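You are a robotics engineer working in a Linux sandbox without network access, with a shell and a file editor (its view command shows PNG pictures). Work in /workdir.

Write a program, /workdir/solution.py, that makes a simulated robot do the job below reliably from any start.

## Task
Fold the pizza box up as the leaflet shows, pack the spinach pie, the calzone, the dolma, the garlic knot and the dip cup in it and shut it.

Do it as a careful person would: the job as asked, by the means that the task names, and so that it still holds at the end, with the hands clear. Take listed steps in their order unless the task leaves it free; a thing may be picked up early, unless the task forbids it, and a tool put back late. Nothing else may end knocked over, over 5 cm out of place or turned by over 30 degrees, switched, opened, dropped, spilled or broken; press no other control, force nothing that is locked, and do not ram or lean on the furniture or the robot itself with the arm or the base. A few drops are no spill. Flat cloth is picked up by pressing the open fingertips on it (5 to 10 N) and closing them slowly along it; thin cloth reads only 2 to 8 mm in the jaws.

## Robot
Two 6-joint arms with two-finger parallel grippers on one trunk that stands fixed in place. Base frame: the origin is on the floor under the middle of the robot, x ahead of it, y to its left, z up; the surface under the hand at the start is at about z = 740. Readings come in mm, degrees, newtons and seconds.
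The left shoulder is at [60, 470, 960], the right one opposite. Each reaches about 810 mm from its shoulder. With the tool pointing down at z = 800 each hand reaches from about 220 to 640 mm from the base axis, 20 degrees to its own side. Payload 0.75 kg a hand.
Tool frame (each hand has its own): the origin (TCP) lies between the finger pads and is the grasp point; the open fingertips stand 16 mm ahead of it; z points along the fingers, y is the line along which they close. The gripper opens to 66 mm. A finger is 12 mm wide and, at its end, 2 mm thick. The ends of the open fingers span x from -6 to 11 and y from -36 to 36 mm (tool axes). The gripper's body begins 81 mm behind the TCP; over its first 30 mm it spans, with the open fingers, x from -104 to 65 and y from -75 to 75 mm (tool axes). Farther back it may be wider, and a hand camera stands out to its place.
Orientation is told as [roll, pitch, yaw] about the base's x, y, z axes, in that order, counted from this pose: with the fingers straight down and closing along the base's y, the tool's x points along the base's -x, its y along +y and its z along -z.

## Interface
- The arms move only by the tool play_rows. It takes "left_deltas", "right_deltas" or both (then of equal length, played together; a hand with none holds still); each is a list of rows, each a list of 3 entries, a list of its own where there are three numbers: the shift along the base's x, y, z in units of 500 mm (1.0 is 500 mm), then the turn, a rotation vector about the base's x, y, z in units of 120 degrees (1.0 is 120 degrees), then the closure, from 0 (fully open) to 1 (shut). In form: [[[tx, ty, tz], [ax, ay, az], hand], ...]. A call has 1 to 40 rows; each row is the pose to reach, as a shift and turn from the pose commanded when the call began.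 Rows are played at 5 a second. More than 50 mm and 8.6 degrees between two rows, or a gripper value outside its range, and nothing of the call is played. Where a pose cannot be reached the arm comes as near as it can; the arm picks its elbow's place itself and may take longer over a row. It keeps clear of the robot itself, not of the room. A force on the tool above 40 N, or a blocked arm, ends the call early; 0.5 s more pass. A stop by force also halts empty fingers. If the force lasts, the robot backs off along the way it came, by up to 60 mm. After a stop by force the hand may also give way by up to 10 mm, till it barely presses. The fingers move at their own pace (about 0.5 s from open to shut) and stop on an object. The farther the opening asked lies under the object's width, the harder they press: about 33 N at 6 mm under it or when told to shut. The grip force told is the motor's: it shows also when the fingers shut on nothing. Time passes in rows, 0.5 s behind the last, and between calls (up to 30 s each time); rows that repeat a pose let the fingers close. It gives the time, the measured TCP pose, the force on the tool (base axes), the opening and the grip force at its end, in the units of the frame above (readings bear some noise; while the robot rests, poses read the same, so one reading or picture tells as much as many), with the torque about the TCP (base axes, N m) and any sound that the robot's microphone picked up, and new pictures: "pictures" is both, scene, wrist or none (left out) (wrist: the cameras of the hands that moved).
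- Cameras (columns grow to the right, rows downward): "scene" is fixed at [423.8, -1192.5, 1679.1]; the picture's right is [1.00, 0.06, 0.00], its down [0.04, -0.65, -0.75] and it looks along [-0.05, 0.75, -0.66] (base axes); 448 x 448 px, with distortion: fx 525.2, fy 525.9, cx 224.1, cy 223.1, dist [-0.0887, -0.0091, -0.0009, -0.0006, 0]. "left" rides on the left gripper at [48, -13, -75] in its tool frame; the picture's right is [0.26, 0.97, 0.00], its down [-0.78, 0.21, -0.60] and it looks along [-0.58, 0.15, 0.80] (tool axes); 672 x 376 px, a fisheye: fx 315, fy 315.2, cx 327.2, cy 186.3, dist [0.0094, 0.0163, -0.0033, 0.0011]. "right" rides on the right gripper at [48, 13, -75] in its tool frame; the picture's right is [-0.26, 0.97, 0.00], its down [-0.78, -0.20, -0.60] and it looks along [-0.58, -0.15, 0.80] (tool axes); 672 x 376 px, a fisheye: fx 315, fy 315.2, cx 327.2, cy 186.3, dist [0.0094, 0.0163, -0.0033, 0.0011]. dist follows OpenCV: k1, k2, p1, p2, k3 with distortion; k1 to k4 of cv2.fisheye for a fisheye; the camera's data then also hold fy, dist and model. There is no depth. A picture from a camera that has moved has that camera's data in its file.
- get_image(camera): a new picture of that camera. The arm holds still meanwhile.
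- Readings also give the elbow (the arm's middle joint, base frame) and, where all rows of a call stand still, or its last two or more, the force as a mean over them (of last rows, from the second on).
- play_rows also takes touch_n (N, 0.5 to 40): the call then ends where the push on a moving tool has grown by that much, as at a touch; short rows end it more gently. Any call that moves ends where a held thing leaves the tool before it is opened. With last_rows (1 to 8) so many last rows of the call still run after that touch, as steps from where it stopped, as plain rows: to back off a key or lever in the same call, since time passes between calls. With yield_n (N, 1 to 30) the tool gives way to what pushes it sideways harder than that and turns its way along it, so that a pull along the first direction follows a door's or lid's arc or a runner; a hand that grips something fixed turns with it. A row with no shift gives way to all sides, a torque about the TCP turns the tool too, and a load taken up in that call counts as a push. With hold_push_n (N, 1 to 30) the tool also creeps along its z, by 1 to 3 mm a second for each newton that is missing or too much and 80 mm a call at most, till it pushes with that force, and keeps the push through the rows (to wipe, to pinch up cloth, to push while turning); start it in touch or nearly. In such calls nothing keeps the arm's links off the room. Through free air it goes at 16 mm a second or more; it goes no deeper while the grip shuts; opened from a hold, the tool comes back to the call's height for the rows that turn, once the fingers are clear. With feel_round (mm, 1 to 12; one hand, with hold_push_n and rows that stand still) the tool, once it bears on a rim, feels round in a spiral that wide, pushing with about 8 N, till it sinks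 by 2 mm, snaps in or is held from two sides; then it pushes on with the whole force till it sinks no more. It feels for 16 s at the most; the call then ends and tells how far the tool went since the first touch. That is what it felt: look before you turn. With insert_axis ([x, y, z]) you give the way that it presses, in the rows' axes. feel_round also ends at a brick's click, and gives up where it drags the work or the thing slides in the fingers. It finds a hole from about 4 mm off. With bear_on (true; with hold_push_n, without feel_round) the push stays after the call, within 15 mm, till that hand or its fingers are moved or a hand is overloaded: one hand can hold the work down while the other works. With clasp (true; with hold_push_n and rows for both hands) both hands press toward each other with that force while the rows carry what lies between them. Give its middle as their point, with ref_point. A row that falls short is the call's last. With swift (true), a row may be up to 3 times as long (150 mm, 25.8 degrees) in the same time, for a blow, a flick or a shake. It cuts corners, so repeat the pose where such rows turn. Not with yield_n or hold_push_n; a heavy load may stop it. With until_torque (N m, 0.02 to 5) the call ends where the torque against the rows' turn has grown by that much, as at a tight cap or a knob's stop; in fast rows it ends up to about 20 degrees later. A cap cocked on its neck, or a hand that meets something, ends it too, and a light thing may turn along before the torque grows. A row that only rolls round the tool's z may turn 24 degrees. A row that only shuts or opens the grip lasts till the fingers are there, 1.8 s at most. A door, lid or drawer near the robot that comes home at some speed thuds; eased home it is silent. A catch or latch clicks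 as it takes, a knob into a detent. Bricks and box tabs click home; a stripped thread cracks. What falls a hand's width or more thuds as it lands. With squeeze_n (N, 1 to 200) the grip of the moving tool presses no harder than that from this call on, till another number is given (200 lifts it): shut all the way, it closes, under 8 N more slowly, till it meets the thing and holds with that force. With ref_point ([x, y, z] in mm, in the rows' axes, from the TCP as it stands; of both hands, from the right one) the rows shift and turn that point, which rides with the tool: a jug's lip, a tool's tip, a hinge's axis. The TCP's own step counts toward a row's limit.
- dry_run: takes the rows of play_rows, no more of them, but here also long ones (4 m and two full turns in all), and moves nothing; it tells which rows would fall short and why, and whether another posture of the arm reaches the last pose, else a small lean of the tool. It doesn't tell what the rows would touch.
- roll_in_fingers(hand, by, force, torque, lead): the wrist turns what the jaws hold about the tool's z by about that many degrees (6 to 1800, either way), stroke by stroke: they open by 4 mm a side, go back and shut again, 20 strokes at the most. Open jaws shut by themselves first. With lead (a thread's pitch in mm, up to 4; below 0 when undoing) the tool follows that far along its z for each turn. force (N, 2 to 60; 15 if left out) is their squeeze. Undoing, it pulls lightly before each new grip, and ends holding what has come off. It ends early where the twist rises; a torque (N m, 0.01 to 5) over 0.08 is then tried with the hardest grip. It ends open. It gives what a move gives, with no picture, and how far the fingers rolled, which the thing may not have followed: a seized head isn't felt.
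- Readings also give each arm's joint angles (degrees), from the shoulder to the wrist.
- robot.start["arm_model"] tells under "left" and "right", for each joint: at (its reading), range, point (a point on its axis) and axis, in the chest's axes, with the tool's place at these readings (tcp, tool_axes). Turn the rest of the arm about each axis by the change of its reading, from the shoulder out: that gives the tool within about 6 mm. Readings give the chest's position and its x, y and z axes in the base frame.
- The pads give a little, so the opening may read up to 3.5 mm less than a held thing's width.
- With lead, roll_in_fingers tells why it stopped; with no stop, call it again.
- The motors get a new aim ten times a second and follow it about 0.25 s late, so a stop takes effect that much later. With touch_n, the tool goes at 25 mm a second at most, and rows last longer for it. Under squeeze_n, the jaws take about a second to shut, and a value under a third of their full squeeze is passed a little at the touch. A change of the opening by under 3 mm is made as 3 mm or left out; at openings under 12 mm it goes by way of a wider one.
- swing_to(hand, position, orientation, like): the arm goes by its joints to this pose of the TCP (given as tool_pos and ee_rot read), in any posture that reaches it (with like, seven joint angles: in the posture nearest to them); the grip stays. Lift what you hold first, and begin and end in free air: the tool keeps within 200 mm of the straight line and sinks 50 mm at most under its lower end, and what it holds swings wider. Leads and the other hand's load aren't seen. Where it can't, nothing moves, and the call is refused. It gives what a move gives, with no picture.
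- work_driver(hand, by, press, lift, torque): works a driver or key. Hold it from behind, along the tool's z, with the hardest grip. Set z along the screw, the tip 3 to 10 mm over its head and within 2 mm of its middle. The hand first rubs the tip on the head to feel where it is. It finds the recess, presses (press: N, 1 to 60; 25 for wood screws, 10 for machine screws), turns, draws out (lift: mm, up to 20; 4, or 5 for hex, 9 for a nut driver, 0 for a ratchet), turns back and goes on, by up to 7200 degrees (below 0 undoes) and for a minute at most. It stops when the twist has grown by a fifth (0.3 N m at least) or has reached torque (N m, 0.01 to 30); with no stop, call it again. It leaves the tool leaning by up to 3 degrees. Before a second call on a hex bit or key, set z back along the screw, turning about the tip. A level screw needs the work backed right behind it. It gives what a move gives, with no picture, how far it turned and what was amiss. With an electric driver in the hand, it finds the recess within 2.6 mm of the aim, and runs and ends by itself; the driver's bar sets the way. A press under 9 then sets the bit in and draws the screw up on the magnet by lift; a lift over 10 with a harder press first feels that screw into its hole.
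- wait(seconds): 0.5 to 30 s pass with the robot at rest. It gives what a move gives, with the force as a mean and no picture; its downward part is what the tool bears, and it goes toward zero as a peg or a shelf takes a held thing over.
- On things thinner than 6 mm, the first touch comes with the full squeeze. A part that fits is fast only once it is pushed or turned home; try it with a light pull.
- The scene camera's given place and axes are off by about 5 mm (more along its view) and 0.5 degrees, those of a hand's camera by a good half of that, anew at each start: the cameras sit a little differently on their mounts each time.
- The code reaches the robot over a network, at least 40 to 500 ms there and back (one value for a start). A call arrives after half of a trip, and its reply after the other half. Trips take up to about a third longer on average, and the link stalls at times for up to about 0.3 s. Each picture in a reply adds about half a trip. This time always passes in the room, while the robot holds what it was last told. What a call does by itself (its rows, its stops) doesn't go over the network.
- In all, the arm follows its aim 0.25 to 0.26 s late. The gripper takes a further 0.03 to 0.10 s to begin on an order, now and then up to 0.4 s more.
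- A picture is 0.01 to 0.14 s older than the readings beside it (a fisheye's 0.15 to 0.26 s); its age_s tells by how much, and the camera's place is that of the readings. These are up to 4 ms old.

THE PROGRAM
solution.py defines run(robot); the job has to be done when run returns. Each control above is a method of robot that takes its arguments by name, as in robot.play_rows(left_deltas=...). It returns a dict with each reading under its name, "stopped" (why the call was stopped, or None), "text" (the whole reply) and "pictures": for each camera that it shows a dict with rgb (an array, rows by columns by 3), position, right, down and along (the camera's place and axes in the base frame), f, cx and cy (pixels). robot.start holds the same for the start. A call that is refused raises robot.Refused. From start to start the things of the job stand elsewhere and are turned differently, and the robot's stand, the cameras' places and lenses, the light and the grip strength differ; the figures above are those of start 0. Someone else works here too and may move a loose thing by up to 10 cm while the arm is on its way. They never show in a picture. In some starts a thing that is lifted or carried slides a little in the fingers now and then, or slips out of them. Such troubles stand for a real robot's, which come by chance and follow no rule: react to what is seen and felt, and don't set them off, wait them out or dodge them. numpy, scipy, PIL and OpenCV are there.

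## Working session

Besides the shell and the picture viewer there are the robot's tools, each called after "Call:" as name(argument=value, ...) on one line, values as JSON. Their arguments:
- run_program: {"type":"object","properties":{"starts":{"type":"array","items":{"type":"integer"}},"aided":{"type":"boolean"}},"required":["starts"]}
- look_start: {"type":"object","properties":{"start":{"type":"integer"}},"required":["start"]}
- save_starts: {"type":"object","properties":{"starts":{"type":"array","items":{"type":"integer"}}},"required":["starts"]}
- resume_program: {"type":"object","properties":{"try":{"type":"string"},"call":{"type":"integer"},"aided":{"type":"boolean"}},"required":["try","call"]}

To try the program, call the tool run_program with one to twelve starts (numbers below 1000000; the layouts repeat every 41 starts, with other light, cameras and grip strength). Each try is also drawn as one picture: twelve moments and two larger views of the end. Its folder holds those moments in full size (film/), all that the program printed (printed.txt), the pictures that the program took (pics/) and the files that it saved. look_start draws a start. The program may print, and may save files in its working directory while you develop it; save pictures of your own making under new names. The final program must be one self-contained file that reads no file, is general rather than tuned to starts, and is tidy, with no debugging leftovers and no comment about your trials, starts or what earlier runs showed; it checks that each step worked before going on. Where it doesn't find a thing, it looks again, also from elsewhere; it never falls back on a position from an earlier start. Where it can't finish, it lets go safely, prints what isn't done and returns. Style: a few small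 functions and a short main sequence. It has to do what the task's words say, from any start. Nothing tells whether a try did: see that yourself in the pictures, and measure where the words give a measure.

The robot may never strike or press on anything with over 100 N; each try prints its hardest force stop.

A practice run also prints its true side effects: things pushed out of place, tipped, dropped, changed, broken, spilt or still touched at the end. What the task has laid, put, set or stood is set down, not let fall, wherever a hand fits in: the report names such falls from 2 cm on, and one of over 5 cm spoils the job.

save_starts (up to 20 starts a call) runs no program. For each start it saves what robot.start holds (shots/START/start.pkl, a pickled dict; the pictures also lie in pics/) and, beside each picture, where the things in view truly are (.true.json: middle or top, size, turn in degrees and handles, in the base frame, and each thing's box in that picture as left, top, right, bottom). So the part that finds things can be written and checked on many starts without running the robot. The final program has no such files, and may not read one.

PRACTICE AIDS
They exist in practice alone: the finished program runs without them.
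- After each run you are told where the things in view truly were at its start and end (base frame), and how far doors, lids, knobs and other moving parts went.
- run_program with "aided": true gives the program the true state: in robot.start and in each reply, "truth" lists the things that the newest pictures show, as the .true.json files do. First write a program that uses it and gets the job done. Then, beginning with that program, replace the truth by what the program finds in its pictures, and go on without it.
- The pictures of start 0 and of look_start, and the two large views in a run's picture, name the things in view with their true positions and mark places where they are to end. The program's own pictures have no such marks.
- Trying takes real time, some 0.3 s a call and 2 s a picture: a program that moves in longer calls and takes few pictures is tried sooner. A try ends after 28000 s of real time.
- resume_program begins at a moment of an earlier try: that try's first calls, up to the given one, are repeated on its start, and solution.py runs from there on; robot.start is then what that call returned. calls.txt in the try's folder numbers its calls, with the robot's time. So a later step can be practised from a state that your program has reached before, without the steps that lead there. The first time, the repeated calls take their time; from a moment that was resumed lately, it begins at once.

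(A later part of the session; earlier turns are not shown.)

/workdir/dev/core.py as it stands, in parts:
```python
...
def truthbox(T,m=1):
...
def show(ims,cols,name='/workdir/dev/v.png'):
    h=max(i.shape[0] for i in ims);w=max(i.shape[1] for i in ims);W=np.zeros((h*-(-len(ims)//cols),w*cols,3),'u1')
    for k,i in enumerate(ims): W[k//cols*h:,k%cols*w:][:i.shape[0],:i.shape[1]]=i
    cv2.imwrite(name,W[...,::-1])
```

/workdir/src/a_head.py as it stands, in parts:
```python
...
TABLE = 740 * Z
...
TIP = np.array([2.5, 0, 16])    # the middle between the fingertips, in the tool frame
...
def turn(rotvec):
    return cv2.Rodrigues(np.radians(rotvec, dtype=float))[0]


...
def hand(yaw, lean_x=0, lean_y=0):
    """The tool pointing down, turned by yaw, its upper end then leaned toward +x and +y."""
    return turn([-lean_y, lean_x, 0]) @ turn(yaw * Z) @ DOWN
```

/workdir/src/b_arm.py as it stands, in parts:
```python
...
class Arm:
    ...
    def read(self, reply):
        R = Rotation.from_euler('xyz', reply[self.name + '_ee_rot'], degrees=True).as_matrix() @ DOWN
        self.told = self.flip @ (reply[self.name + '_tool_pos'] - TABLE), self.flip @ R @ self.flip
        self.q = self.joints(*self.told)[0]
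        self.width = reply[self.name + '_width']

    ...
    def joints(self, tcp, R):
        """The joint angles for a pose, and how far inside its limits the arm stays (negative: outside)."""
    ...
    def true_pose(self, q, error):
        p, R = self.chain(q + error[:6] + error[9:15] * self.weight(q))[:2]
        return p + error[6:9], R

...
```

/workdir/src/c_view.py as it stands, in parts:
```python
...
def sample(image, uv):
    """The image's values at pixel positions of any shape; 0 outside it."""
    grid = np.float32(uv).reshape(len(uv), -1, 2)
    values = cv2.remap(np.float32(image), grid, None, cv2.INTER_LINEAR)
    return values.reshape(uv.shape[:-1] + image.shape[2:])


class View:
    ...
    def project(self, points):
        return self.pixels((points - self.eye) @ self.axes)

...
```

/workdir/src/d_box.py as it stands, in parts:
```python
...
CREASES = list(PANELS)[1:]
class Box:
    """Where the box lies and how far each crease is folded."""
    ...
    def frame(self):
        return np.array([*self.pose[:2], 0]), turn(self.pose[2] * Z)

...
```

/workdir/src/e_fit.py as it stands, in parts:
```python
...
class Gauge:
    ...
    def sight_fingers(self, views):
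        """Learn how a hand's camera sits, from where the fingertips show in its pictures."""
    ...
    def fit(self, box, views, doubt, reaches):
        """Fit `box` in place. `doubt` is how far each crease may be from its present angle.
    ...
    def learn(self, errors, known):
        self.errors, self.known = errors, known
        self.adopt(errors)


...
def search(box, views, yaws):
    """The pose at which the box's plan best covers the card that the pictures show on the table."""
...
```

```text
truly, at the start (base frame, mm): pizza box middle [329.0, -4.0, 741.0], turned -159.0 degrees; spinach pie middle [297.0, 339.0, 751.0], turned -12.0 degrees; pizza box inside top [329.0, -6.0, 743.0], turned -159.0 degrees; calzone middle [447.0, 321.0, 751.0], turned 36.0 degrees; dolma middle [236.0, -330.0, 750.0], turned -56.0 degrees; garlic knot middle [285.0, -485.0, 751.0], turned 79.0 degrees; dip cup middle [531.0, 201.0, 752.0], turned -20.0 degrees; pizza box back wall middle [373.0, -117.0, 741.0], turned to -0.0 degrees (shut 90.0, open 0.0); pizza box right back ear middle [264.0, -159.0, 741.0], turned to 0.0 degrees (shut 90.0, open 0.0); pizza box lid middle [414.0, -226.0, 741.0], turned to 0.0 degrees (shut 90.0, open 0.0); pizza box right side middle [220.0, -46.0, 741.0], turned to 0.0 degrees (shut 90.0, open 0.0); pizza box right lid wing middle [316.0, -267.0, 741.0], turned to 0.0 degrees (shut 90.0, open 0.0); pizza box left back ear middle [480.0, -75.0, 741.0], turned to 0.0 degrees (shut 90.0, open 0.0); pizza box left lid wing middle [515.0, -190.0, 741.0], turned to 0.0 degrees (shut 90.0, open 0.0); pizza box left side middle [437.0, 38.0, 741.0], turned to 0.0 degrees (shut 90.0, open 0.0); pizza box wall top middle [275.0, 135.0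, 741.0], turned to -0.0 degrees (shut 90.0, open 0.0)
truly, at the end (base frame, mm): pizza box middle [329.0, -4.0, 741.0], turned -159.0 degrees; spinach pie middle [297.0, 339.0, 751.0], turned -12.0 degrees; pizza box inside top [329.0, -6.0, 743.0], turned -159.0 degrees; calzone middle [447.0, 321.0, 751.0], turned 36.0 degrees; dolma middle [236.0, -330.0, 750.0], turned -56.0 degrees; garlic knot middle [285.0, -485.0, 751.0], turned 79.0 degrees; dip cup middle [531.0, 201.0, 752.0], turned -20.0 degrees; pizza box lid middle [414.0, -226.0, 741.0], turned to 0.0 degrees (shut 90.0, open 0.0); pizza box back wall middle [373.0, -117.0, 741.0], turned to -0.0 degrees (shut 90.0, open 0.0); pizza box right lid wing middle [316.0, -267.0, 741.0], turned to 0.0 degrees (shut 90.0, open 0.0); pizza box left lid wing middle [515.0, -190.0, 741.0], turned to 0.0 degrees (shut 90.0, open 0.0); pizza box right back ear middle [264.0, -159.0, 741.0], turned to 0.0 degrees (shut 90.0, open 0.0); pizza box left back ear middle [480.0, -75.0, 741.0], turned to 0.0 degrees (shut 90.0, open 0.0); pizza box left front ear middle [393.0, 152.0, 741.0], turned to -0.0 degrees (shut 90.0, open 0.0); pizza box lid flap middle [454.0, -330.0, 741.0], turned to 0.0 degrees (shut 90.0, open 0.0); pizza box inner wall middle [265.0, 161.0, 741.0], turned to 0.0 degrees (shut 90.0, open 0.0)
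truly, parts that move: pizza box back wall turns from 90 (shut) to 0 (open) degrees: -0 at the start, -0 to -0 on the way, -0 at the end; pizza box right back ear turns from 90 (shut) to 0 (open) degrees: 0 at the start, 0 to 0 on the way, 0 at the end; pizza box lid turns from 90 (shut) to 0 (open) degrees: 0 at the start, 0 to 0 on the way, 0 at the end; pizza box right side turns from 90 (shut) to 0 (open) degrees: 0 at the start, 0 to 0 on the way, 0 at the end; pizza box right lid wing turns from 90 (shut) to 0 (open) degrees: 0 at the start, 0 to 0 on the way, 0 at the end; pizza box left back ear turns from 90 (shut) to 0 (open) degrees: 0 at the start, 0 to 0 on the way, 0 at the end; pizza box left lid wing turns from 90 (shut) to 0 (open) degrees: 0 at the start, 0 to 0 on the way, 0 at the end; pizza box left side turns from 90 (shut) to 0 (open) degrees: 0 at the start, 0 to 0 on the way, 0 at the end

start 12: the program ran to its end; ended at 121 s after 29 calls; force stops 0; side effects: none; picture: runs/057_start12/film.png
truly, at the start (base frame, mm): pizza box middle [384.0, 61.0, 741.0], turned -171.0 degrees; spinach pie middle [249.0, 341.0, 751.0], turned -58.0 degrees; pizza box inside top [385.0, 59.0, 743.0], turned -171.0 degrees; calzone middle [626.0, 306.0, 751.0], turned 12.0 degrees; dolma middle [325.0, -419.0, 750.0], turned 70.0 degrees; garlic knot middle [259.0, -406.0, 751.0], turned 44.0 degrees; dip cup middle [492.0, 283.0, 752.0], turned -177.0 degrees; pizza box left front ear middle [479.0, 200.0, 741.0], turned to -0.0 degrees (shut 90.0, open 0.0); pizza box inner wall middle [356.0, 235.0, 741.0], turned to 0.0 degrees (shut 90.0, open 0.0); pizza box wall top middle [361.0, 208.0, 741.0], turned to -0.0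 degrees (shut 90.0, open 0.0); pizza box front wall middle [365.0, 181.0, 741.0], turned to -0.0 degrees (shut 90.0, open 0.0); pizza box right back ear middle [289.0, -77.0, 741.0], turned to 0.0 degrees (shut 90.0, open 0.0); pizza box right lid wing middle [318.0, -194.0, 741.0], turned to 0.0 degrees (shut 90.0, open 0.0); pizza box left side middle [499.0, 79.0, 741.0], turned to 0.0 degrees (shut 90.0, open 0.0); pizza box back wall middle [404.0, -59.0, 741.0], turned to -0.0 degrees (shut 90.0, open 0.0); pizza box lid middle [422.0, -173.0, 741.0], turned to 0.0 degrees (shut 90.0, open 0.0)
truly, at the end (base frame, mm): pizza box middle [384.0, 61.0, 741.0], turned -171.0 degrees; spinach pie middle [249.0, 341.0, 751.0], turned -58.0 degrees; pizza box inside top [385.0, 59.0, 743.0], turned -171.0 degrees; calzone middle [626.0, 306.0, 751.0], turned 12.0 degrees; dolma middle [325.0, -419.0, 750.0], turned 70.0 degrees; garlic knot middle [259.0, -406.0, 751.0], turned 44.0 degrees; dip cup middle [492.0, 283.0, 752.0], turned -177.0 degrees; pizza box lid middle [422.0, -173.0, 741.0], turned to 0.0 degrees (shut 90.0, open 0.0); pizza box inner wall middle [356.0, 235.0, 741.0], turned to 0.0 degrees (shut 90.0, open 0.0); pizza box right lid wing middle [318.0, -194.0, 741.0], turned to 0.0 degrees (shut 90.0, open 0.0); pizza box wall top middle [361.0, 208.0, 741.0], turned to -0.0 degrees (shut 90.0, open 0.0); pizza box lid flap middle [440.0, -284.0, 741.0], turned to 0.0 degrees (shut 90.0, open 0.0); pizza box front wall middle [365.0, 181.0, 741.0], turned to -0.0 degrees (shut 90.0, open 0.0); pizza box left front ear middle [479.0, 200.0, 741.0], turned to -0.0 degrees (shut 90.0, open 0.0); pizza box back wall middle [404.0, -59.0, 741.0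], turned to -0.0 degrees (shut 90.0, open 0.0); pizza box left lid wing middle [527.0, -160.0, 741.0], turned to 0.0 degrees (shut 90.0, open 0.0)
truly, parts that move: pizza box left front ear turns from 90 (shut) to 0 (open) degrees: -0 at the start, -0 to -0 on the way, -0 at the end; pizza box inner wall turns from 90 (shut) to 0 (open) degrees: 0 at the start, 0 to 0 on the way, 0 at the end; pizza box wall top turns from 90 (shut) to 0 (open) degrees: -0 at the start, -0 to -0 on the way, -0 at the end; pizza box front wall turns from 90 (shut) to 0 (open) degrees: -0 at the start, -0 to -0 on the way, -0 at the end; pizza box right back ear turns from 90 (shut) to 0 (open) degrees: 0 at the start, 0 to 0 on the way, 0 at the end; pizza box right lid wing turns from 90 (shut) to 0 (open) degrees: 0 at the start, 0 to 0 on the way, 0 at the end; pizza box left side turns from 90 (shut) to 0 (open) degrees: 0 at the start, 0 to 0 on the way, 0 at the end; pizza box back wall turns from 90 (shut) to 0 (open) degrees: -0 at the start, -0 to -0 on the way, -0 at the end

start 16: the program ran to its end; ended at 130 s after 29 calls; force stops 0; side effects: none; picture: runs/057_start16/film.png
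truly, at the start (base frame, mm): pizza box middle [264.0, 84.0, 741.0], turned 171.0 degrees; spinach pie middle [300.0, 414.0, 751.0], turned 173.0 degrees; pizza box inside top [263.0, 83.0, 743.0], turned 171.0 degrees; calzone middle [526.0, 278.0, 751.0], turned 51.0 degrees; dolma middle [438.0, -219.0, 750.0], turned -84.0 degrees; garlic knot middle [301.0, -360.0, 751.0], turned 60.0 degrees; dip cup middle [436.0, 434.0, 752.0], turned 51.0 degrees; pizza box left back ear middle [360.0, -52.0, 741.0], turned to 0.0 degrees (shut 90.0, open 0.0); pizza box back wall middle [245.0, -35.0, 741.0], turned to -0.0 degrees (shut 90.0, open 0.0); pizza box left lid wing middle [333.0, -169.0, 741.0], turned to 0.0 degrees (shut 90.0, open 0.0); pizza box left side middle [378.0, 67.0, 741.0], turned to 0.0 degrees (shut 90.0, open 0.0); pizza box lid middle [228.0, -150.0, 741.0], turned to 0.0 degrees (shut 90.0, open 0.0); pizza box left front ear middle [397.0, 188.0, 741.0], turned to -0.0 degrees (shut 90.0, open 0.0); pizza box inner wall middle [290.0, 259.0, 741.0], turned to 0.0 degrees (shut 90.0, open 0.0); pizza box wall top middle [286.0, 232.0, 741.0], turned to -0.0 degrees (shut 90.0, open 0.0); leaflet middle [656.0, -65.0, 873.0], turned -81.0 degrees
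truly, at the end (base frame, mm): pizza box middle [264.0, 84.0, 741.0], turned 171.0 degrees; spinach pie middle [300.0, 414.0, 751.0], turned 173.0 degrees; pizza box inside top [263.0, 83.0, 743.0], turned 171.0 degrees; calzone middle [526.0, 278.0, 751.0], turned 51.0 degrees; dolma middle [438.0, -219.0, 750.0], turned -84.0 degrees; garlic knot middle [301.0, -360.0, 751.0], turned 60.0 degrees; dip cup middle [436.0, 434.0, 752.0], turned 51.0 degrees; pizza box left lid wing middle [333.0, -169.0, 741.0], turned to 0.0 degrees (shut 90.0, open 0.0); pizza box left front ear middle [397.0, 188.0, 741.0], turned to -0.0 degrees (shut 90.0, open 0.0); pizza box inner wall middle [290.0, 259.0, 741.0], turned to 0.0 degrees (shut 90.0, open 0.0); pizza box wall top middle [286.0, 232.0, 741.0], turned to -0.0 degrees (shut 90.0, open 0.0); pizza box front wall middle [282.0, 204.0, 741.0], turned to -0.0 degrees (shut 90.0, open 0.0); pizza box left back ear middle [360.0, -52.0, 741.0], turned to 0.0 degrees (shut 90.0, open 0.0); pizza box lid middle [228.0, -150.0, 741.0], turned to 0.0 degrees (shut 90.0, open 0.0); pizza box lid flap middle [211.0, -260.0, 741.0], turned to 0.0 degrees (shut 90.0, open 0.0); leaflet middle [656.0, -65.0, 873.0], turned -81.0 degrees
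truly, parts that move: pizza box left back ear turns from 90 (shut) to 0 (open) degrees: 0 at the start, 0 to 0 on the way, 0 at the end; pizza box back wall turns from 90 (shut) to 0 (open) degrees: -0 at the start, -0 to -0 on the way, -0 at the end; pizza box left lid wing turns from 90 (shut) to 0 (open) degrees: 0 at the start, 0 to 0 on the way, 0 at the end; pizza box left side turns from 90 (shut) to 0 (open) degrees: 0 at the start, 0 to 0 on the way, 0 at the end; pizza box lid turns from 90 (shut) to 0 (open) degrees: 0 at the start, 0 to 0 on the way, 0 at the end; pizza box left front ear turns from 90 (shut) to 0 (open) degrees: -0 at the start, -0 to -0 on the way, -0 at the end; pizza box inner wall turns from 90 (shut) to 0 (open) degrees: 0 at the start, 0 to 0 on the way, 0 at the end; pizza box wall top turns from 90 (shut) to 0 (open) degrees: -0 at the start, -0 to -0 on the way, -0 at the end

start 19: the program ran to its end; ended at 124 s after 29 calls; force stops 0; side effects: none; picture: runs/057_start19/film.png
truly, at the start (base frame, mm): pizza box middle [448.0, 191.0, 741.0], turned 162.0 degrees; spinach pie middle [290.0, 499.0, 751.0], turned 158.0 degrees; pizza box inside top [447.0, 190.0, 743.0], turned 162.0 degrees; calzone middle [421.0, 555.0, 751.0], turned 53.0 degrees; dolma middle [439.0, -359.0, 750.0], turned 106.0 degrees; garlic knot middle [555.0, -131.0, 751.0], turned -161.0 degrees; dip cup middle [609.0, 531.0, 752.0], turned 105.0 degrees; pizza box right front ear middle [376.0, 344.0, 741.0], turned to -0.0 degrees (shut 90.0, open 0.0); pizza box inner wall middle [503.0, 359.0, 741.0], turned to 0.0 degrees (shut 90.0, open 0.0); pizza box wall top middle [495.0, 333.0, 741.0], turned to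 -0.0 degrees (shut 90.0, open 0.0); pizza box front wall middle [486.0, 307.0, 741.0], turned to -0.0 degrees (shut 90.0, open 0.0); pizza box right side middle [337.0, 228.0, 741.0], turned to 0.0 degrees (shut 90.0, open 0.0); pizza box left front ear middle [596.0, 271.0, 741.0], turned to -0.0 degrees (shut 90.0, open 0.0); pizza box left side middle [558.0, 155.0, 741.0], turned to 0.0 degrees (shut 90.0, open 0.0); pizza box right back ear middle [299.0, 114.0, 741.0], turned to 0.0 degrees (shut 90.0, open 0.0); pizza box back wall middle [409.0, 76.0, 741.0], turned to -0.0 degrees (shut 90.0, open 0.0)
truly, at the end (base frame, mm): pizza box middle [448.0, 191.0, 741.0], turned 162.0 degrees; spinach pie middle [290.0, 499.0, 751.0], turned 158.0 degrees; pizza box inside top [447.0, 190.0, 743.0], turned 162.0 degrees; calzone middle [421.0, 555.0, 751.0], turned 53.0 degrees; dolma middle [439.0, -359.0, 750.0], turned 106.0 degrees; garlic knot middle [555.0, -131.0, 751.0], turned -161.0 degrees; dip cup middle [609.0, 531.0, 752.0], turned 105.0 degrees; pizza box right front ear middle [376.0, 344.0, 741.0], turned to -0.0 degrees (shut 90.0, open 0.0); pizza box lid flap middle [337.0, -139.0, 741.0], turned to 0.0 degrees (shut 90.0, open 0.0); pizza box front wall middle [486.0, 307.0, 741.0], turned to -0.0 degrees (shut 90.0, open 0.0); pizza box right side middle [337.0, 228.0, 741.0], turned to 0.0 degrees (shut 90.0, open 0.0); pizza box wall top middle [495.0, 333.0, 741.0], turned to -0.0 degrees (shut 90.0, open 0.0); pizza box inner wall middle [503.0, 359.0, 741.0], turned to 0.0 degrees (shut 90.0, open 0.0); pizza box left lid wing middle [472.0, -70.0, 741.0], turned to 0.0 degrees (shut 90.0, open 0.0); pizza box lid middle [373.0,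 -34.0, 741.0], turned to 0.0 degrees (shut 90.0, open 0.0); pizza box left front ear middle [596.0, 271.0, 741.0], turned to -0.0 degrees (shut 90.0, open 0.0)
truly, parts that move: pizza box right front ear turns from 90 (shut) to 0 (open) degrees: -0 at the start, -0 to -0 on the way, -0 at the end; pizza box inner wall turns from 90 (shut) to 0 (open) degrees: 0 at the start, 0 to 0 on the way, 0 at the end; pizza box wall top turns from 90 (shut) to 0 (open) degrees: -0 at the start, -0 to -0 on the way, -0 at the end; pizza box front wall turns from 90 (shut) to 0 (open) degrees: -0 at the start, -0 to -0 on the way, -0 at the end; pizza box right side turns from 90 (shut) to 0 (open) degrees: 0 at the start, 0 to 0 on the way, 0 at the end; pizza box left front ear turns from 90 (shut) to 0 (open) degrees: -0 at the start, -0 to -0 on the way, -0 at the end; pizza box left side turns from 90 (shut) to 0 (open) degrees: 0 at the start, 0 to 0 on the way, 0 at the end; pizza box right back ear turns from 90 (shut) to 0 (open) degrees: 0 at the start, 0 to 0 on the way, 0 at the end

start 22: the program ran to its end; ended at 126 s after 29 calls; force stops 0; side effects: none; picture: runs/057_start22/film.png
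truly, at the start (base frame, mm): pizza box middle [337.0, -55.0, 741.0], turned -150.0 degrees; spinach pie middle [256.0, 244.0, 751.0], turned -11.0 degrees; pizza box inside top [338.0, -56.0, 743.0], turned -150.0 degrees; calzone middle [442.0, 188.0, 751.0], turned 18.0 degrees; dolma middle [503.0, -453.0, 750.0], turned 53.0 degrees; garlic knot middle [320.0, -520.0, 751.0], turned -42.0 degrees; dip cup middle [519.0, 348.0, 752.0], turned 131.0 degrees; pizza box left front ear middle [376.0, 110.0, 741.0], turned to -0.0 degrees (shut 90.0, open 0.0); pizza box back wall middle [398.0, -159.0, 741.0], turned to -0.0 degrees (shut 90.0, open 0.0); pizza box lid middle [457.0, -260.0, 741.0], turned to 0.0 degrees (shut 90.0, open 0.0); pizza box right back ear middle [298.0, -217.0, 741.0], turned to 0.0 degrees (shut 90.0, open 0.0); pizza box right lid wing middle [367.0, -316.0, 741.0], turned to 0.0 degrees (shut 90.0, open 0.0); pizza box left side middle [438.0, 4.0, 741.0], turned to 0.0 degrees (shut 90.0, open 0.0); pizza box front wall middle [276.0, 50.0, 741.0], turned to -0.0 degrees (shut 90.0, open 0.0); pizza box wall top middle [262.0, 74.0, 741.0], turned to -0.0 degrees (shut 90.0, open 0.0); pizza box inner wall middle [248.0, 98.0, 741.0], turned to 0.0 degrees (shut 90.0, open 0.0)
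truly, at the end (base frame, mm): pizza box middle [337.0, -55.0, 741.0], turned -150.0 degrees; spinach pie middle [256.0, 244.0, 751.0], turned -11.0 degrees; pizza box inside top [338.0, -56.0, 743.0], turned -150.0 degrees; calzone middle [442.0, 188.0, 751.0], turned 18.0 degrees; dolma middle [503.0, -453.0, 750.0], turned 53.0 degrees; garlic knot middle [320.0, -520.0, 751.0], turned -42.0 degrees; dip cup middle [519.0, 348.0, 752.0], turned 131.0 degrees; pizza box back wall middle [398.0, -159.0, 741.0], turned to -0.0 degrees (shut 90.0, open 0.0); pizza box lid middle [457.0, -260.0, 741.0], turned to 0.0 degrees (shut 90.0, open 0.0); pizza box right back ear middle [298.0, -217.0, 741.0], turned to 0.0 degrees (shut 90.0, open 0.0); pizza box right lid wing middle [367.0, -316.0, 741.0], turned to 0.0 degrees (shut 90.0, open 0.0); pizza box left back ear middle [498.0, -101.0, 741.0], turned to 0.0 degrees (shut 90.0, open 0.0); pizza box left lid wing middle [550.0, -209.0, 741.0], turned to 0.0 degrees (shut 90.0, open 0.0); pizza box right side middle [237.0, -113.0, 741.0], turned to 0.0 degrees (shut 90.0, open 0.0); pizza box left front ear middle [376.0, 110.0, 741.0], turned to -0.0 degrees (shut 90.0, open 0.0); pizza box lid flap middle [513.0, -356.0, 741.0], turned to 0.0 degrees (shut 90.0, open 0.0)
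truly, parts that move: pizza box left front ear turns from 90 (shut) to 0 (open) degrees: -0 at the start, -0 to -0 on the way, -0 at the end; pizza box back wall turns from 90 (shut) to 0 (open) degrees: -0 at the start, -0 to -0 on the way, -0 at the end; pizza box lid turns from 90 (shut) to 0 (open) degrees: 0 at the start, 0 to 0 on the way, 0 at the end; pizza box right back ear turns from 90 (shut) to 0 (open) degrees: 0 at the start, 0 to 0 on the way, 0 at the end; pizza box right lid wing turns from 90 (shut) to 0 (open) degrees: 0 at the start, 0 to 0 on the way, 0 at the end; pizza box left side turns from 90 (shut) to 0 (open) degrees: 0 at the start, 0 to 0 on the way, 0 at the end; pizza box front wall turns from 90 (shut) to 0 (open) degrees: -0 at the start, -0 to -0 on the way, -0 at the end; pizza box wall top turns from 90 (shut) to 0 (open) degrees: -0 at the start, -0 to -0 on the way, -0 at the end

start 25: the program ran to its end; ended at 123 s after 29 calls; force stops 0; side effects: none; picture: runs/057_start25/film.png
truly, at the start (base frame, mm): pizza box middle [426.0, 68.0, 741.0], turned 158.0 degrees; spinach pie middle [421.0, 341.0, 751.0], turned -143.0 degrees; pizza box inside top [425.0, 67.0, 743.0], turned 158.0 degrees; calzone middle [627.0, 430.0, 751.0], turned -179.0 degrees; dolma middle [433.0, -362.0, 750.0], turned 89.0 degrees; garlic knot middle [570.0, -272.0, 751.0], turned 126.0 degrees; dip cup middle [523.0, 366.0, 752.0], turned -164.0 degrees; pizza box back wall middle [380.0, -44.0, 741.0], turned to -0.0 degrees (shut 90.0, open 0.0); pizza box right back ear middle [273.0, 0.0, 741.0], turned to 0.0 degrees (shut 90.0, open 0.0); pizza box lid middle [337.0, -152.0, 741.0], turned to 0.0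 degrees (shut 90.0, open 0.0); pizza box right lid wing middle [237.0, -115.0, 741.0], turned to 0.0 degrees (shut 90.0, open 0.0); pizza box left back ear middle [488.0, -87.0, 741.0], turned to 0.0 degrees (shut 90.0, open 0.0); pizza box right side middle [318.0, 112.0, 741.0], turned to 0.0 degrees (shut 90.0, open 0.0); pizza box left lid wing middle [434.0, -195.0, 741.0], turned to 0.0 degrees (shut 90.0, open 0.0); pizza box left side middle [533.0, 25.0, 741.0], turned to 0.0 degrees (shut 90.0, open 0.0); pizza box lid flap middle [295.0, -255.0, 741.0], turned to 0.0 degrees (shut 90.0, open 0.0)
truly, at the end (base frame, mm): pizza box middle [426.0, 68.0, 741.0], turned 158.0 degrees; spinach pie middle [421.0, 341.0, 751.0], turned -143.0 degrees; pizza box inside top [425.0, 67.0, 743.0], turned 158.0 degrees; calzone middle [627.0, 430.0, 751.0], turned -179.0 degrees; dolma middle [433.0, -362.0, 750.0], turned 89.0 degrees; garlic knot middle [570.0, -272.0, 751.0], turned 126.0 degrees; dip cup middle [523.0, 366.0, 752.0], turned -164.0 degrees; pizza box left lid wing middle [434.0, -195.0, 741.0], turned to 0.0 degrees (shut 90.0, open 0.0); pizza box lid middle [337.0, -152.0, 741.0], turned to 0.0 degrees (shut 90.0, open 0.0); pizza box right front ear middle [364.0, 225.0, 741.0], turned to -0.0 degrees (shut 90.0, open 0.0); pizza box inner wall middle [492.0, 232.0, 741.0], turned to 0.0 degrees (shut 90.0, open 0.0); pizza box lid flap middle [295.0, -255.0, 741.0], turned to 0.0 degrees (shut 90.0, open 0.0); pizza box wall top middle [481.0, 207.0, 741.0], turned to -0.0 degrees (shut 90.0, open 0.0); pizza box left back ear middle [488.0, -87.0, 741.0], turned to 0.0 degrees (shut 90.0, open 0.0); pizza box front wall middle [471.0,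 181.0, 741.0], turned to -0.0 degrees (shut 90.0, open 0.0); pizza box back wall middle [380.0, -44.0, 741.0], turned to -0.0 degrees (shut 90.0, open 0.0)
truly, parts that move: pizza box back wall turns from 90 (shut) to 0 (open) degrees: -0 at the start, -0 to -0 on the way, -0 at the end; pizza box right back ear turns from 90 (shut) to 0 (open) degrees: 0 at the start, 0 to 0 on the way, 0 at the end; pizza box lid turns from 90 (shut) to 0 (open) degrees: 0 at the start, 0 to 0 on the way, 0 at the end; pizza box right lid wing turns from 90 (shut) to 0 (open) degrees: 0 at the start, 0 to 0 on the way, 0 at the end; pizza box left back ear turns from 90 (shut) to 0 (open) degrees: 0 at the start, 0 to 0 on the way, 0 at the end; pizza box right side turns from 90 (shut) to 0 (open) degrees: 0 at the start, 0 to 0 on the way, 0 at the end; pizza box left lid wing turns from 90 (shut) to 0 (open) degrees: 0 at the start, 0 to 0 on the way, 0 at the end; pizza box left side turns from 90 (shut) to 0 (open) degrees: 0 at the start, 0 to 0 on the way, 0 at the end

start 34: the program ran to its end; ended at 125 s after 29 calls; force stops 0; side effects: none; picture: runs/057_start34/film.png
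truly, at the start (base frame, mm): pizza box middle [384.0, 60.0, 741.0], turned 177.0 degrees; spinach pie middle [269.0, 304.0, 751.0], turned -170.0 degrees; pizza box inside top [384.0, 58.0, 743.0], turned 177.0 degrees; calzone middle [591.0, 209.0, 751.0], turned -43.0 degrees; dolma middle [261.0, -373.0, 750.0], turned -83.0 degrees; garlic knot middle [397.0, -371.0, 751.0], turned -9.0 degrees; dip cup middle [551.0, 8.0, 752.0], turned 43.0 degrees; pizza box front wall middle [390.0, 181.0, 741.0], turned to -0.0 degrees (shut 90.0, open 0.0); pizza box right front ear middle [274.0, 188.0, 741.0], turned to -0.0 degrees (shut 90.0, open 0.0); pizza box right side middle [268.0, 65.0, 741.0], turned to 0.0 degrees (shut 90.0, open 0.0); pizza box wall top middle [392.0, 209.0, 741.0], turned to -0.0 degrees (shut 90.0, open 0.0); pizza box inner wall middle [393.0, 236.0, 741.0], turned to 0.0 degrees (shut 90.0, open 0.0); pizza box right lid wing middle [266.0, -175.0, 741.0], turned to 0.0 degrees (shut 90.0, open 0.0); pizza box right back ear middle [262.0, -55.0, 741.0], turned to 0.0 degrees (shut 90.0, open 0.0); pizza box lid middle [372.0, -177.0, 741.0], turned to 0.0 degrees (shut 90.0, open 0.0); pizza box left front ear middle [506.0, 176.0, 741.0], turned to -0.0 degrees (shut 90.0, open 0.0)
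truly, at the end (base frame, mm): pizza box middle [384.0, 60.0, 741.0], turned 177.0 degrees; spinach pie middle [269.0, 304.0, 751.0], turned -170.0 degrees; pizza box inside top [384.0, 58.0, 743.0], turned 177.0 degrees; calzone middle [591.0, 209.0, 751.0], turned -43.0 degrees; dolma middle [261.0, -373.0, 750.0], turned -83.0 degrees; garlic knot middle [397.0, -371.0, 751.0], turned -9.0 degrees; dip cup middle [551.0, 8.0, 752.0], turned 43.0 degrees; pizza box lid middle [372.0, -177.0, 741.0], turned to 0.0 degrees (shut 90.0, open 0.0); pizza box inner wall middle [393.0, 236.0, 741.0], turned to 0.0 degrees (shut 90.0, open 0.0); pizza box left lid wing middle [478.0, -186.0, 741.0], turned to 0.0 degrees (shut 90.0, open 0.0); pizza box wall top middle [392.0, 209.0, 741.0], turned to -0.0 degrees (shut 90.0, open 0.0); pizza box lid flap middle [366.0, -289.0, 741.0], turned to 0.0 degrees (shut 90.0, open 0.0); pizza box front wall middle [390.0, 181.0, 741.0], turned to -0.0 degrees (shut 90.0, open 0.0); pizza box back wall middle [378.0, -62.0, 741.0], turned to -0.0 degrees (shut 90.0, open 0.0); pizza box right lid wing middle [266.0, -175.0, 741.0], turned to 0.0 degrees (shut 90.0, open 0.0); pizza box left back ear middle [494.0, -67.0, 741.0], turned to 0.0 degrees (shut 90.0, open 0.0)
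truly, parts that move: pizza box front wall turns from 90 (shut) to 0 (open) degrees: -0 at the start, -0 to -0 on the way, -0 at the end; pizza box right front ear turns from 90 (shut) to 0 (open) degrees: -0 at the start, -0 to -0 on the way, -0 at the end; pizza box right side turns from 90 (shut) to 0 (open) degrees: 0 at the start, 0 to 0 on the way, 0 at the end; pizza box wall top turns from 90 (shut) to 0 (open) degrees: -0 at the start, -0 to -0 on the way, -0 at the end; pizza box inner wall turns from 90 (shut) to 0 (open) degrees: 0 at the start, 0 to 0 on the way, 0 at the end; pizza box right lid wing turns from 90 (shut) to 0 (open) degrees: 0 at the start, 0 to 0 on the way, 0 at the end; pizza box right back ear turns from 90 (shut) to 0 (open) degrees: 0 at the start, 0 to 0 on the way, 0 at the end; pizza box lid turns from 90 (shut) to 0 (open) degrees: 0 at the start, 0 to 0 on the way, 0 at the end

start 36: the program ran to its end; ended at 123 s after 29 calls; force stops 0; side effects: none; picture: runs/057_start36/film.png
truly, at the start (base frame, mm): pizza box middle [387.0, 195.0, 741.0], turned 151.0 degrees; spinach pie middle [250.0, 396.0, 751.0], turned -93.0 degrees; pizza box inside top [386.0, 194.0, 743.0], turned 151.0 degrees; calzone middle [439.0, 534.0, 751.0], turned -159.0 degrees; dolma middle [264.0, -273.0, 750.0], turned -73.0 degrees; garlic knot middle [229.0, -175.0, 751.0], turned 58.0 degrees; dip cup middle [569.0, 427.0, 752.0], turned -116.0 degrees; pizza box lid middle [272.0, -12.0, 741.0], turned to 0.0 degrees (shut 90.0, open 0.0); pizza box back wall middle [328.0, 89.0, 741.0], turned to -0.0 degrees (shut 90.0, open 0.0); pizza box right front ear middle [345.0, 359.0, 741.0], turned to -0.0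 degrees (shut 90.0, open 0.0); pizza box right lid wing middle [177.0, 37.0, 741.0], turned to 0.0 degrees (shut 90.0, open 0.0); pizza box right back ear middle [227.0, 146.0, 741.0], turned to 0.0 degrees (shut 90.0, open 0.0); pizza box inner wall middle [473.0, 350.0, 741.0], turned to 0.0 degrees (shut 90.0, open 0.0); pizza box wall top middle [460.0, 326.0, 741.0], turned to -0.0 degrees (shut 90.0, open 0.0); pizza box front wall middle [446.0, 301.0, 741.0], turned to -0.0 degrees (shut 90.0, open 0.0); pizza box left lid wing middle [363.0, -67.0, 741.0], turned to 0.0 degrees (shut 90.0, open 0.0)
truly, at the end (base frame, mm): pizza box middle [387.0, 195.0, 741.0], turned 151.0 degrees; spinach pie middle [250.0, 396.0, 751.0], turned -93.0 degrees; pizza box inside top [386.0, 194.0, 743.0], turned 151.0 degrees; calzone middle [439.0, 534.0, 751.0], turned -159.0 degrees; dolma middle [264.0, -273.0, 750.0], turned -73.0 degrees; garlic knot middle [229.0, -175.0, 751.0], turned 58.0 degrees; dip cup middle [569.0, 427.0, 752.0], turned -116.0 degrees; pizza box front wall middle [446.0, 301.0, 741.0], turned to -0.0 degrees (shut 90.0, open 0.0); pizza box wall top middle [460.0, 326.0, 741.0], turned to -0.0 degrees (shut 90.0, open 0.0); pizza box right front ear middle [345.0, 359.0, 741.0], turned to -0.0 degrees (shut 90.0, open 0.0); pizza box inner wall middle [473.0, 350.0, 741.0], turned to 0.0 degrees (shut 90.0, open 0.0); pizza box right side middle [286.0, 252.0, 741.0], turned to 0.0 degrees (shut 90.0, open 0.0); pizza box left lid wing middle [363.0, -67.0, 741.0], turned to 0.0 degrees (shut 90.0, open 0.0); pizza box left front ear middle [548.0, 246.0, 741.0], turned to -0.0 degrees (shut 90.0, open 0.0); pizza box left side middle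 [489.0, 139.0, 741.0], turned to 0.0 degrees (shut 90.0, open 0.0); pizza box lid flap middle [217.0, -109.0, 741.0], turned to 0.0 degrees (shut 90.0, open 0.0)
truly, parts that move: pizza box lid turns from 90 (shut) to 0 (open) degrees: 0 at the start, 0 to 0 on the way, 0 at the end; pizza box back wall turns from 90 (shut) to 0 (open) degrees: -0 at the start, -0 to -0 on the way, -0 at the end; pizza box right front ear turns from 90 (shut) to 0 (open) degrees: -0 at the start, -0 to -0 on the way, -0 at the end; pizza box right lid wing turns from 90 (shut) to 0 (open) degrees: 0 at the start, 0 to 0 on the way, 0 at the end; pizza box right back ear turns from 90 (shut) to 0 (open) degrees: 0 at the start, 0 to 0 on the way, 0 at the end; pizza box inner wall turns from 90 (shut) to 0 (open) degrees: 0 at the start, 0 to 0 on the way, 0 at the end; pizza box wall top turns from 90 (shut) to 0 (open) degrees: -0 at the start, -0 to -0 on the way, -0 at the end; pizza box front wall turns from 90 (shut) to 0 (open) degrees: -0 at the start, -0 to -0 on the way, -0 at the end

start 38: the program ran to its end; ended at 131 s after 29 calls; force stops 0; side effects: none; picture: runs/057_start38/film.png
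truly, at the start (base frame, mm): pizza box middle [401.0, 27.0, 741.0], turned -161.0 degrees; spinach pie middle [492.0, 318.0, 751.0], turned -104.0 degrees; pizza box inside top [402.0, 25.0, 743.0], turned -161.0 degrees; calzone middle [256.0, 261.0, 751.0], turned -56.0 degrees; dolma middle [228.0, -67.0, 750.0], turned 53.0 degrees; garlic knot middle [427.0, -426.0, 751.0], turned 49.0 degrees; dip cup middle [362.0, 352.0, 752.0], turned -66.0 degrees; pizza box right back ear middle [332.0, -126.0, 741.0], turned to 0.0 degrees (shut 90.0, open 0.0); pizza box right side middle [292.0, -12.0, 741.0], turned to 0.0 degrees (shut 90.0, open 0.0); pizza box back wall middle [441.0, -87.0, 741.0], turned to -0.0 degrees (shut 90.0, open 0.0); pizza box inner wall middle [342.0, 193.0, 741.0], turned to 0.0 degrees (shut 90.0, open 0.0); pizza box wall top middle [352.0, 168.0, 741.0], turned to -0.0 degrees (shut 90.0, open 0.0); pizza box right lid wing middle [381.0, -235.0, 741.0], turned to 0.0 degrees (shut 90.0, open 0.0); pizza box lid middle [480.0, -197.0, 741.0], turned to 0.0 degrees (shut 90.0, open 0.0); pizza box front wall middle [361.0, 141.0, 741.0], turned to -0.0 degrees (shut 90.0, open 0.0); pizza box right front ear middle [251.0, 104.0, 741.0], turned to -0.0 degrees (shut 90.0, open 0.0)
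truly, at the end (base frame, mm): pizza box middle [401.0, 27.0, 741.0], turned -161.0 degrees; spinach pie middle [492.0, 318.0, 751.0], turned -104.0 degrees; pizza box inside top [402.0, 25.0, 743.0], turned -161.0 degrees; calzone middle [256.0, 261.0, 751.0], turned -56.0 degrees; dolma middle [228.0, -67.0, 750.0], turned 53.0 degrees; garlic knot middle [427.0, -426.0, 751.0], turned 49.0 degrees; dip cup middle [362.0, 352.0, 752.0], turned -66.0 degrees; pizza box right lid wing middle [381.0, -235.0, 741.0], turned to 0.0 degrees (shut 90.0, open 0.0); pizza box lid middle [480.0, -197.0, 741.0], turned to 0.0 degrees (shut 90.0, open 0.0); pizza box right back ear middle [332.0, -126.0, 741.0], turned to 0.0 degrees (shut 90.0, open 0.0); pizza box inner wall middle [342.0, 193.0, 741.0], turned to 0.0 degrees (shut 90.0, open 0.0); pizza box back wall middle [441.0, -87.0, 741.0], turned to -0.0 degrees (shut 90.0, open 0.0); pizza box left front ear middle [470.0, 181.0, 741.0], turned to -0.0 degrees (shut 90.0, open 0.0); pizza box wall top middle [352.0, 168.0, 741.0], turned to -0.0 degrees (shut 90.0, open 0.0); pizza box front wall middle [361.0, 141.0, 741.0], turned to -0.0 degrees (shut 90.0, open 0.0); pizza box lid flap middle [517.0, -302.0, 741.0], turned to 0.0 degrees (shut 90.0, open 0.0)
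truly, parts that move: pizza box right back ear turns from 90 (shut) to 0 (open) degrees: 0 at the start, 0 to 0 on the way, 0 at the end; pizza box right side turns from 90 (shut) to 0 (open) degrees: 0 at the start, 0 to 0 on the way, 0 at the end; pizza box back wall turns from 90 (shut) to 0 (open) degrees: -0 at the start, -0 to -0 on the way, -0 at the end; pizza box inner wall turns from 90 (shut) to 0 (open) degrees: 0 at the start, 0 to 0 on the way, 0 at the end; pizza box wall top turns from 90 (shut) to 0 (open) degrees: -0 at the start, -0 to -0 on the way, -0 at the end; pizza box right lid wing turns from 90 (shut) to 0 (open) degrees: 0 at the start, 0 to 0 on the way, 0 at the end; pizza box lid turns from 90 (shut) to 0 (open) degrees: 0 at the start, 0 to 0 on the way, 0 at the end; pizza box front wall turns from 90 (shut) to 0 (open) degrees: -0 at the start, -0 to -0 on the way, -0 at the end
```

```bash
cd /workdir/dev; cat >> core.py <<'EOF'
exec(open('/workdir/dev/wrap.py').read())
def load(run,f='views.pkl'): return pickle.load(open(glob.glob(f'/workdir/runs/{run}')[0]+'/'+f,'rb'))
STARTS=[0,2,6,7,12,16,19,22,25,34,36,38]
EOF
cat > u3.py <<'EOF'
from core import *
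FLAT=dict.fromkeys(CREASES,.1)
for s in STARTS:
    job,V,W,T=load(f'057_start{s}');G=job.gauge;box=Box();tb=truthbox(T)
    t=time.time();box.pose=search(box,V,range(-180,180,5));p0=box.pose-tb.pose
    for a in job.arms: G.sight_fingers([v for v in V if v.carrier is a])
    sup,post=G.fit(box,V,FLAT,(45,35,25,16,10,6,4,3,3));G.learn(*post);b1=deepcopy(box);e1=G.errors
    sup2,post=G.fit(box,W+V[-1:],FLAT,(25,16,10,6,4,3,3));G.learn(*post)
    def rel(a,e,b,p,R):
        q=a.joints(p-R@TIP,R)[0];x,Q=a.true_pose(q,e[G.slot[a]]);c,M=b.frame();return M.T@(x+Q@TIP-c)
    d=[rel(a,e1,b1,np.array([x,a.side*y,5]),hand(-a.side*60))-rel(a,G.errors,box,np.array([x,a.side*y,5]),hand(-a.side*60)) for a in job.arms for x,y in((380,100),(500,450))]
    print(s,p0,b1.pose-tb.pose,box.pose-tb.pose,sup,sup2.min(),sup2.mean().round(),*d,np.std([v.slip for v in W],0)[:3],round(time.time()-t))
    pickle.dump((job,V,W,T,b1,e1,box),open(f'/tmp/cal{s}.pkl','wb'))
EOF
python u3.py
```

```text
0 [-6.2  6.  -2.5] [ 5.8 -0.2  0. ] [ 4.5 -0.7  0.1] [142 184 162   0  61 189 158 169  68  88 213] 23 116.0 [ 0.4 -1.2 -1.3] [-0.8 -0.2 -0.9] [-0.3  0.1 -1. ] [-1.2 -0.  -1.7] [0.3 0.4 0.2] 2
2 [-12.    0.6   0.1] [ 4.2  0.2 -0.2] [ 3.3  0.2 -0.2] [129 150 103  40  24 157 105 115  66  53 164] 48 108.0 [0.4 0.6 0. ] [0.4 0.2 0.2] [ 1.5 -0.7 -1. ] [ 1.5 -1.1 -0.9] [0.2 0.3 0.3] 2
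6 [12.  10.6 -0.3] [ 1.4 -4.9 -0.3] [ 1.3 -4.7 -0.4] [175 146 161  86 111 109 168 124   0  47 155] 43 119.0 [-0.5 -0.7  0.6] [ 0.4 -0.7 -0.8] [ 1.1  0.3 -0.1] [1.7 0.5 0.3] [0.3 0.3 0.5] 2
7 [ 3.2 -8.  -1.2] [-3.4 -1.3  0.1] [-2.  -1.8  0.2] [ 92 165  92   0  27 131 110 154  61  64 134] 0 101.0 [-0.3  0.1  1.5] [-0.1 -0.8  0.9] [-1.3 -2.7  0.2] [-2.5  0.2 -0.5] [0.2 0.3 0.3] 2
12 [-0.4 -4.6  0.8] [-0.6  2.9  0.3] [-0.3  2.3  0.3] [180 185 117  53  41 166 154 158  52  77 137] 53 121.0 [-0.5 -1.2  0. ] [-0.8 -1.5  0.2] [-0.3 -0.7 -0.5] [-1.2 -0.  -1.4] [0.4 0.3 0.4] 3
16 [ 8.4  7.6 -1.4] [ 1.8 -1.1 -0.4] [ 3.1 -2.  -0.4] [111  89  86  41  15  82  73  80  20  64 108] 21 76.0 [ 0.1 -1.3  0.8] [ 1.2 -1.6  0.4] [ 0.1 -1.2 -1.1] [-0.2 -0.5 -1.9] [0.3 0.2 0.2] 3
19 [-3.6  0.6  3.3] [ 3.2 -3.4 -0.3] [ 1.2 -3.  -0.3] [157 122 203  79 139 147 182 110   0  34 222] 42 128.0 [-0.3 -0.2 -0.8] [-1.1  0.9 -0.9] [-0.5  0.8 -1.4] [-0.3 -0.8 -1.9] [0.4 0.3 0.3] 4
22 [ 7.  -9.2 -0.3] [-8.1 -2.6 -0.2] [-7.7 -2.3 -0.1] [ 65 132  80   0  28 135 100 159  75 123 166] 0 102.0 [ 0.4 -1.4  1.9] [1.8 0.1 1. ] [-0.8 -0.6  0.1] [-0.   0.3  0.2] [0.2 0.2 0.2] 4
25 [10.4 -4.4  2.2] [2.9 1.3 0.1] [3.6 1.2 0.2] [158 127 142  58  48 139 164 140  40  35  90] 63 115.0 [ 0.2 -0.6  0. ] [ 0.4  0.6 -0.1] [ 0.4 -0.6 -1.4] [ 0.9  0.4 -1.2] [0.3 0.3 0.3] 4
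34 [16.   8.4 -2.1] [-5.8  1.8  0.4] [-5.6  0.7  0.4] [173 178 142  47  67 182 187 126  44  67 112] 52 124.0 [-1.5 -0.9 -0.8] [-0.6 -1.9 -0.2] [-0.3 -0.8 -1.9] [ 0.7 -1.  -2.4] [0.2 0.3 0.4] 2
36 [-3.  -7.4 -0.9] [2.6 2.9 0.3] [0.2 2.5 0.3] [129 122 136  83  94  36 105  74   0  37 145] 8 104.0 [-1.1 -1.9 -1.5] [-0.3 -0.4 -1.1] [-1.4 -1.3 -5. ] [-0.3 -2.7 -4.5] [0.3 0.2 0.2] 2
38 [-5.   5.2  0.6] [-2.   1.  -0.2] [-2.   0.3 -0.1] [155 179  99  25  44 107 156 144  49  79 248] 41 132.0 [-0.6 -1.7  2.3] [-1.4 -0.3  1.9] [-1.7 -1.1 -0.6] [-0.9  0.4 -0.6] [0.4 0.5 0.3] 2
```

```bash
cd /workdir/dev; cat > u4.py <<'EOF'
from core import *
ims=[]
for s,i in((0,4),(0,9),(34,4),(34,9),(36,5),(22,9)):
    job,V,W,T,b1,e1,box=pickle.load(open(f'/tmp/cal{s}.pkl','rb'))
    v=V[i];ims.append(v.picture['rgb'][::-1,::-1] if 0 else v.picture['rgb'])
show(ims,2)
EOF
python u4.py
```

```text
(no output)
```

View /workdir/dev/v.png

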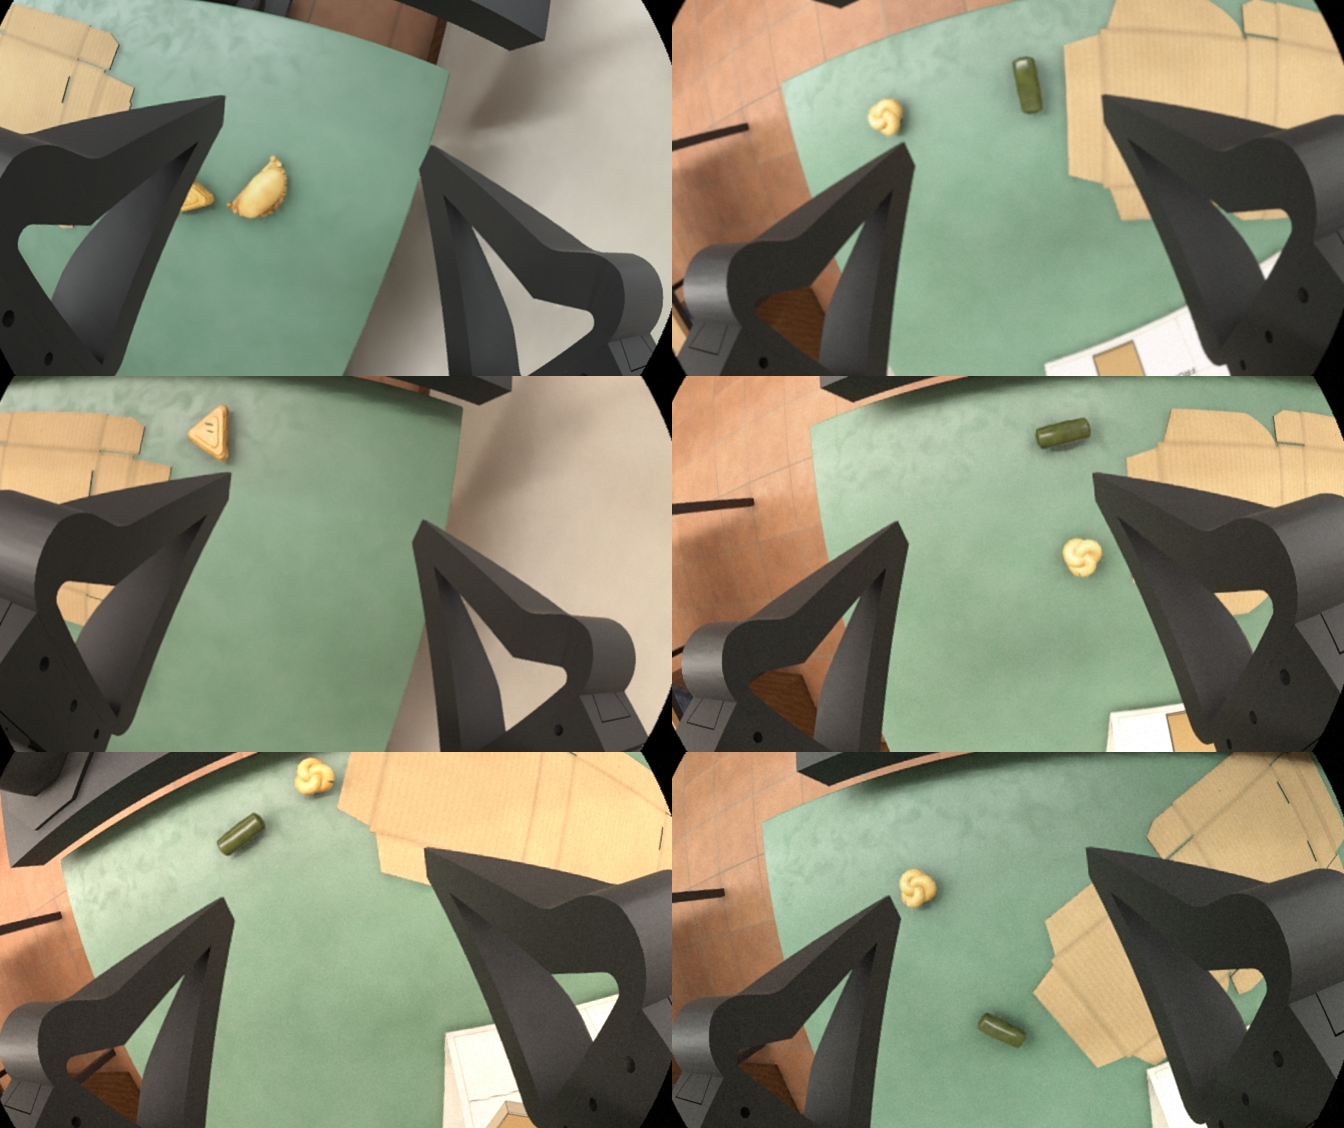

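```bash
cd /workdir/dev; cat > u5.py <<'EOF'
from core import *
NAMES=['spinach pie','calzone','dolma','garlic knot','dip cup']
ims=[];sizes=set();rows={n:[] for n in NAMES}
g=np.stack(np.broadcast_arrays(np.arange(-55,55,.5)[None,:],-np.arange(-55,55,.5)[:,None],0.),-1)
for s in STARTS:
    job,V,W,T,b1,e1,box=pickle.load(open(f'/tmp/cal{s}.pkl','rb'));tb=truthbox(T);T={t['name']:t for t in T}
    c,Q=box.frame();c2,Q2=tb.frame()
    for n in NAMES:
        t=T[n];sizes.add((n,*t['size']));p=c+Q@Q2.T@(np.array(t['centre'])-TABLE-c2);R=Q@Q2.T@turn(t['yaw']*Z)
        for v in V[:-1]+W:
            d=v.eye-p;ob=np.degrees(np.arccos(d[2]/np.linalg.norm(d)));im=sample(v.picture['rgb'],v.project(p+g@R.T))
            if (im.max(2)<75).mean()<(.06 if n!='dolma' else .14): rows[n].append((ob,s,im.astype('u1'),sample(-v.blue-.33*v.warm,v.project(p+g@R.T))))
print(sizes)
for n in NAMES:
    r=sorted(rows[n],key=lambda x:x[0]);r=r[:2]+[r[len(r)//2]]
    for ob,s,im,y in r:
        for k in range(10,220,20): im[k,::4]=255;im[::4,k]=255
        ims+=[im,np.repeat(np.uint8(np.clip(128+y*500,0,255))[...,None],3,2)]
    print(n,[(round(x[0]),x[1]) for x in r])
show(ims,6)
EOF
python u5.py
```

```text
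{('garlic knot', 41.0, 41.0, 23.0), ('dip cup', 54.0, 54.0, 24.0), ('dolma', 58.0, 24.0, 21.0), ('calzone', 80.0, 41.0, 22.0), ('spinach pie', 64.0, 46.0, 22.0)}
spinach pie [(5, 16), (6, 25), (50, 38)]
calzone [(8, 22), (9, 2), (56, 34)]
dolma [(2, 12), (2, 0), (40, 0)]
garlic knot [(4, 34), (9, 16), (59, 19)]
dip cup [(5, 38), (15, 38), (57, 0)]
```

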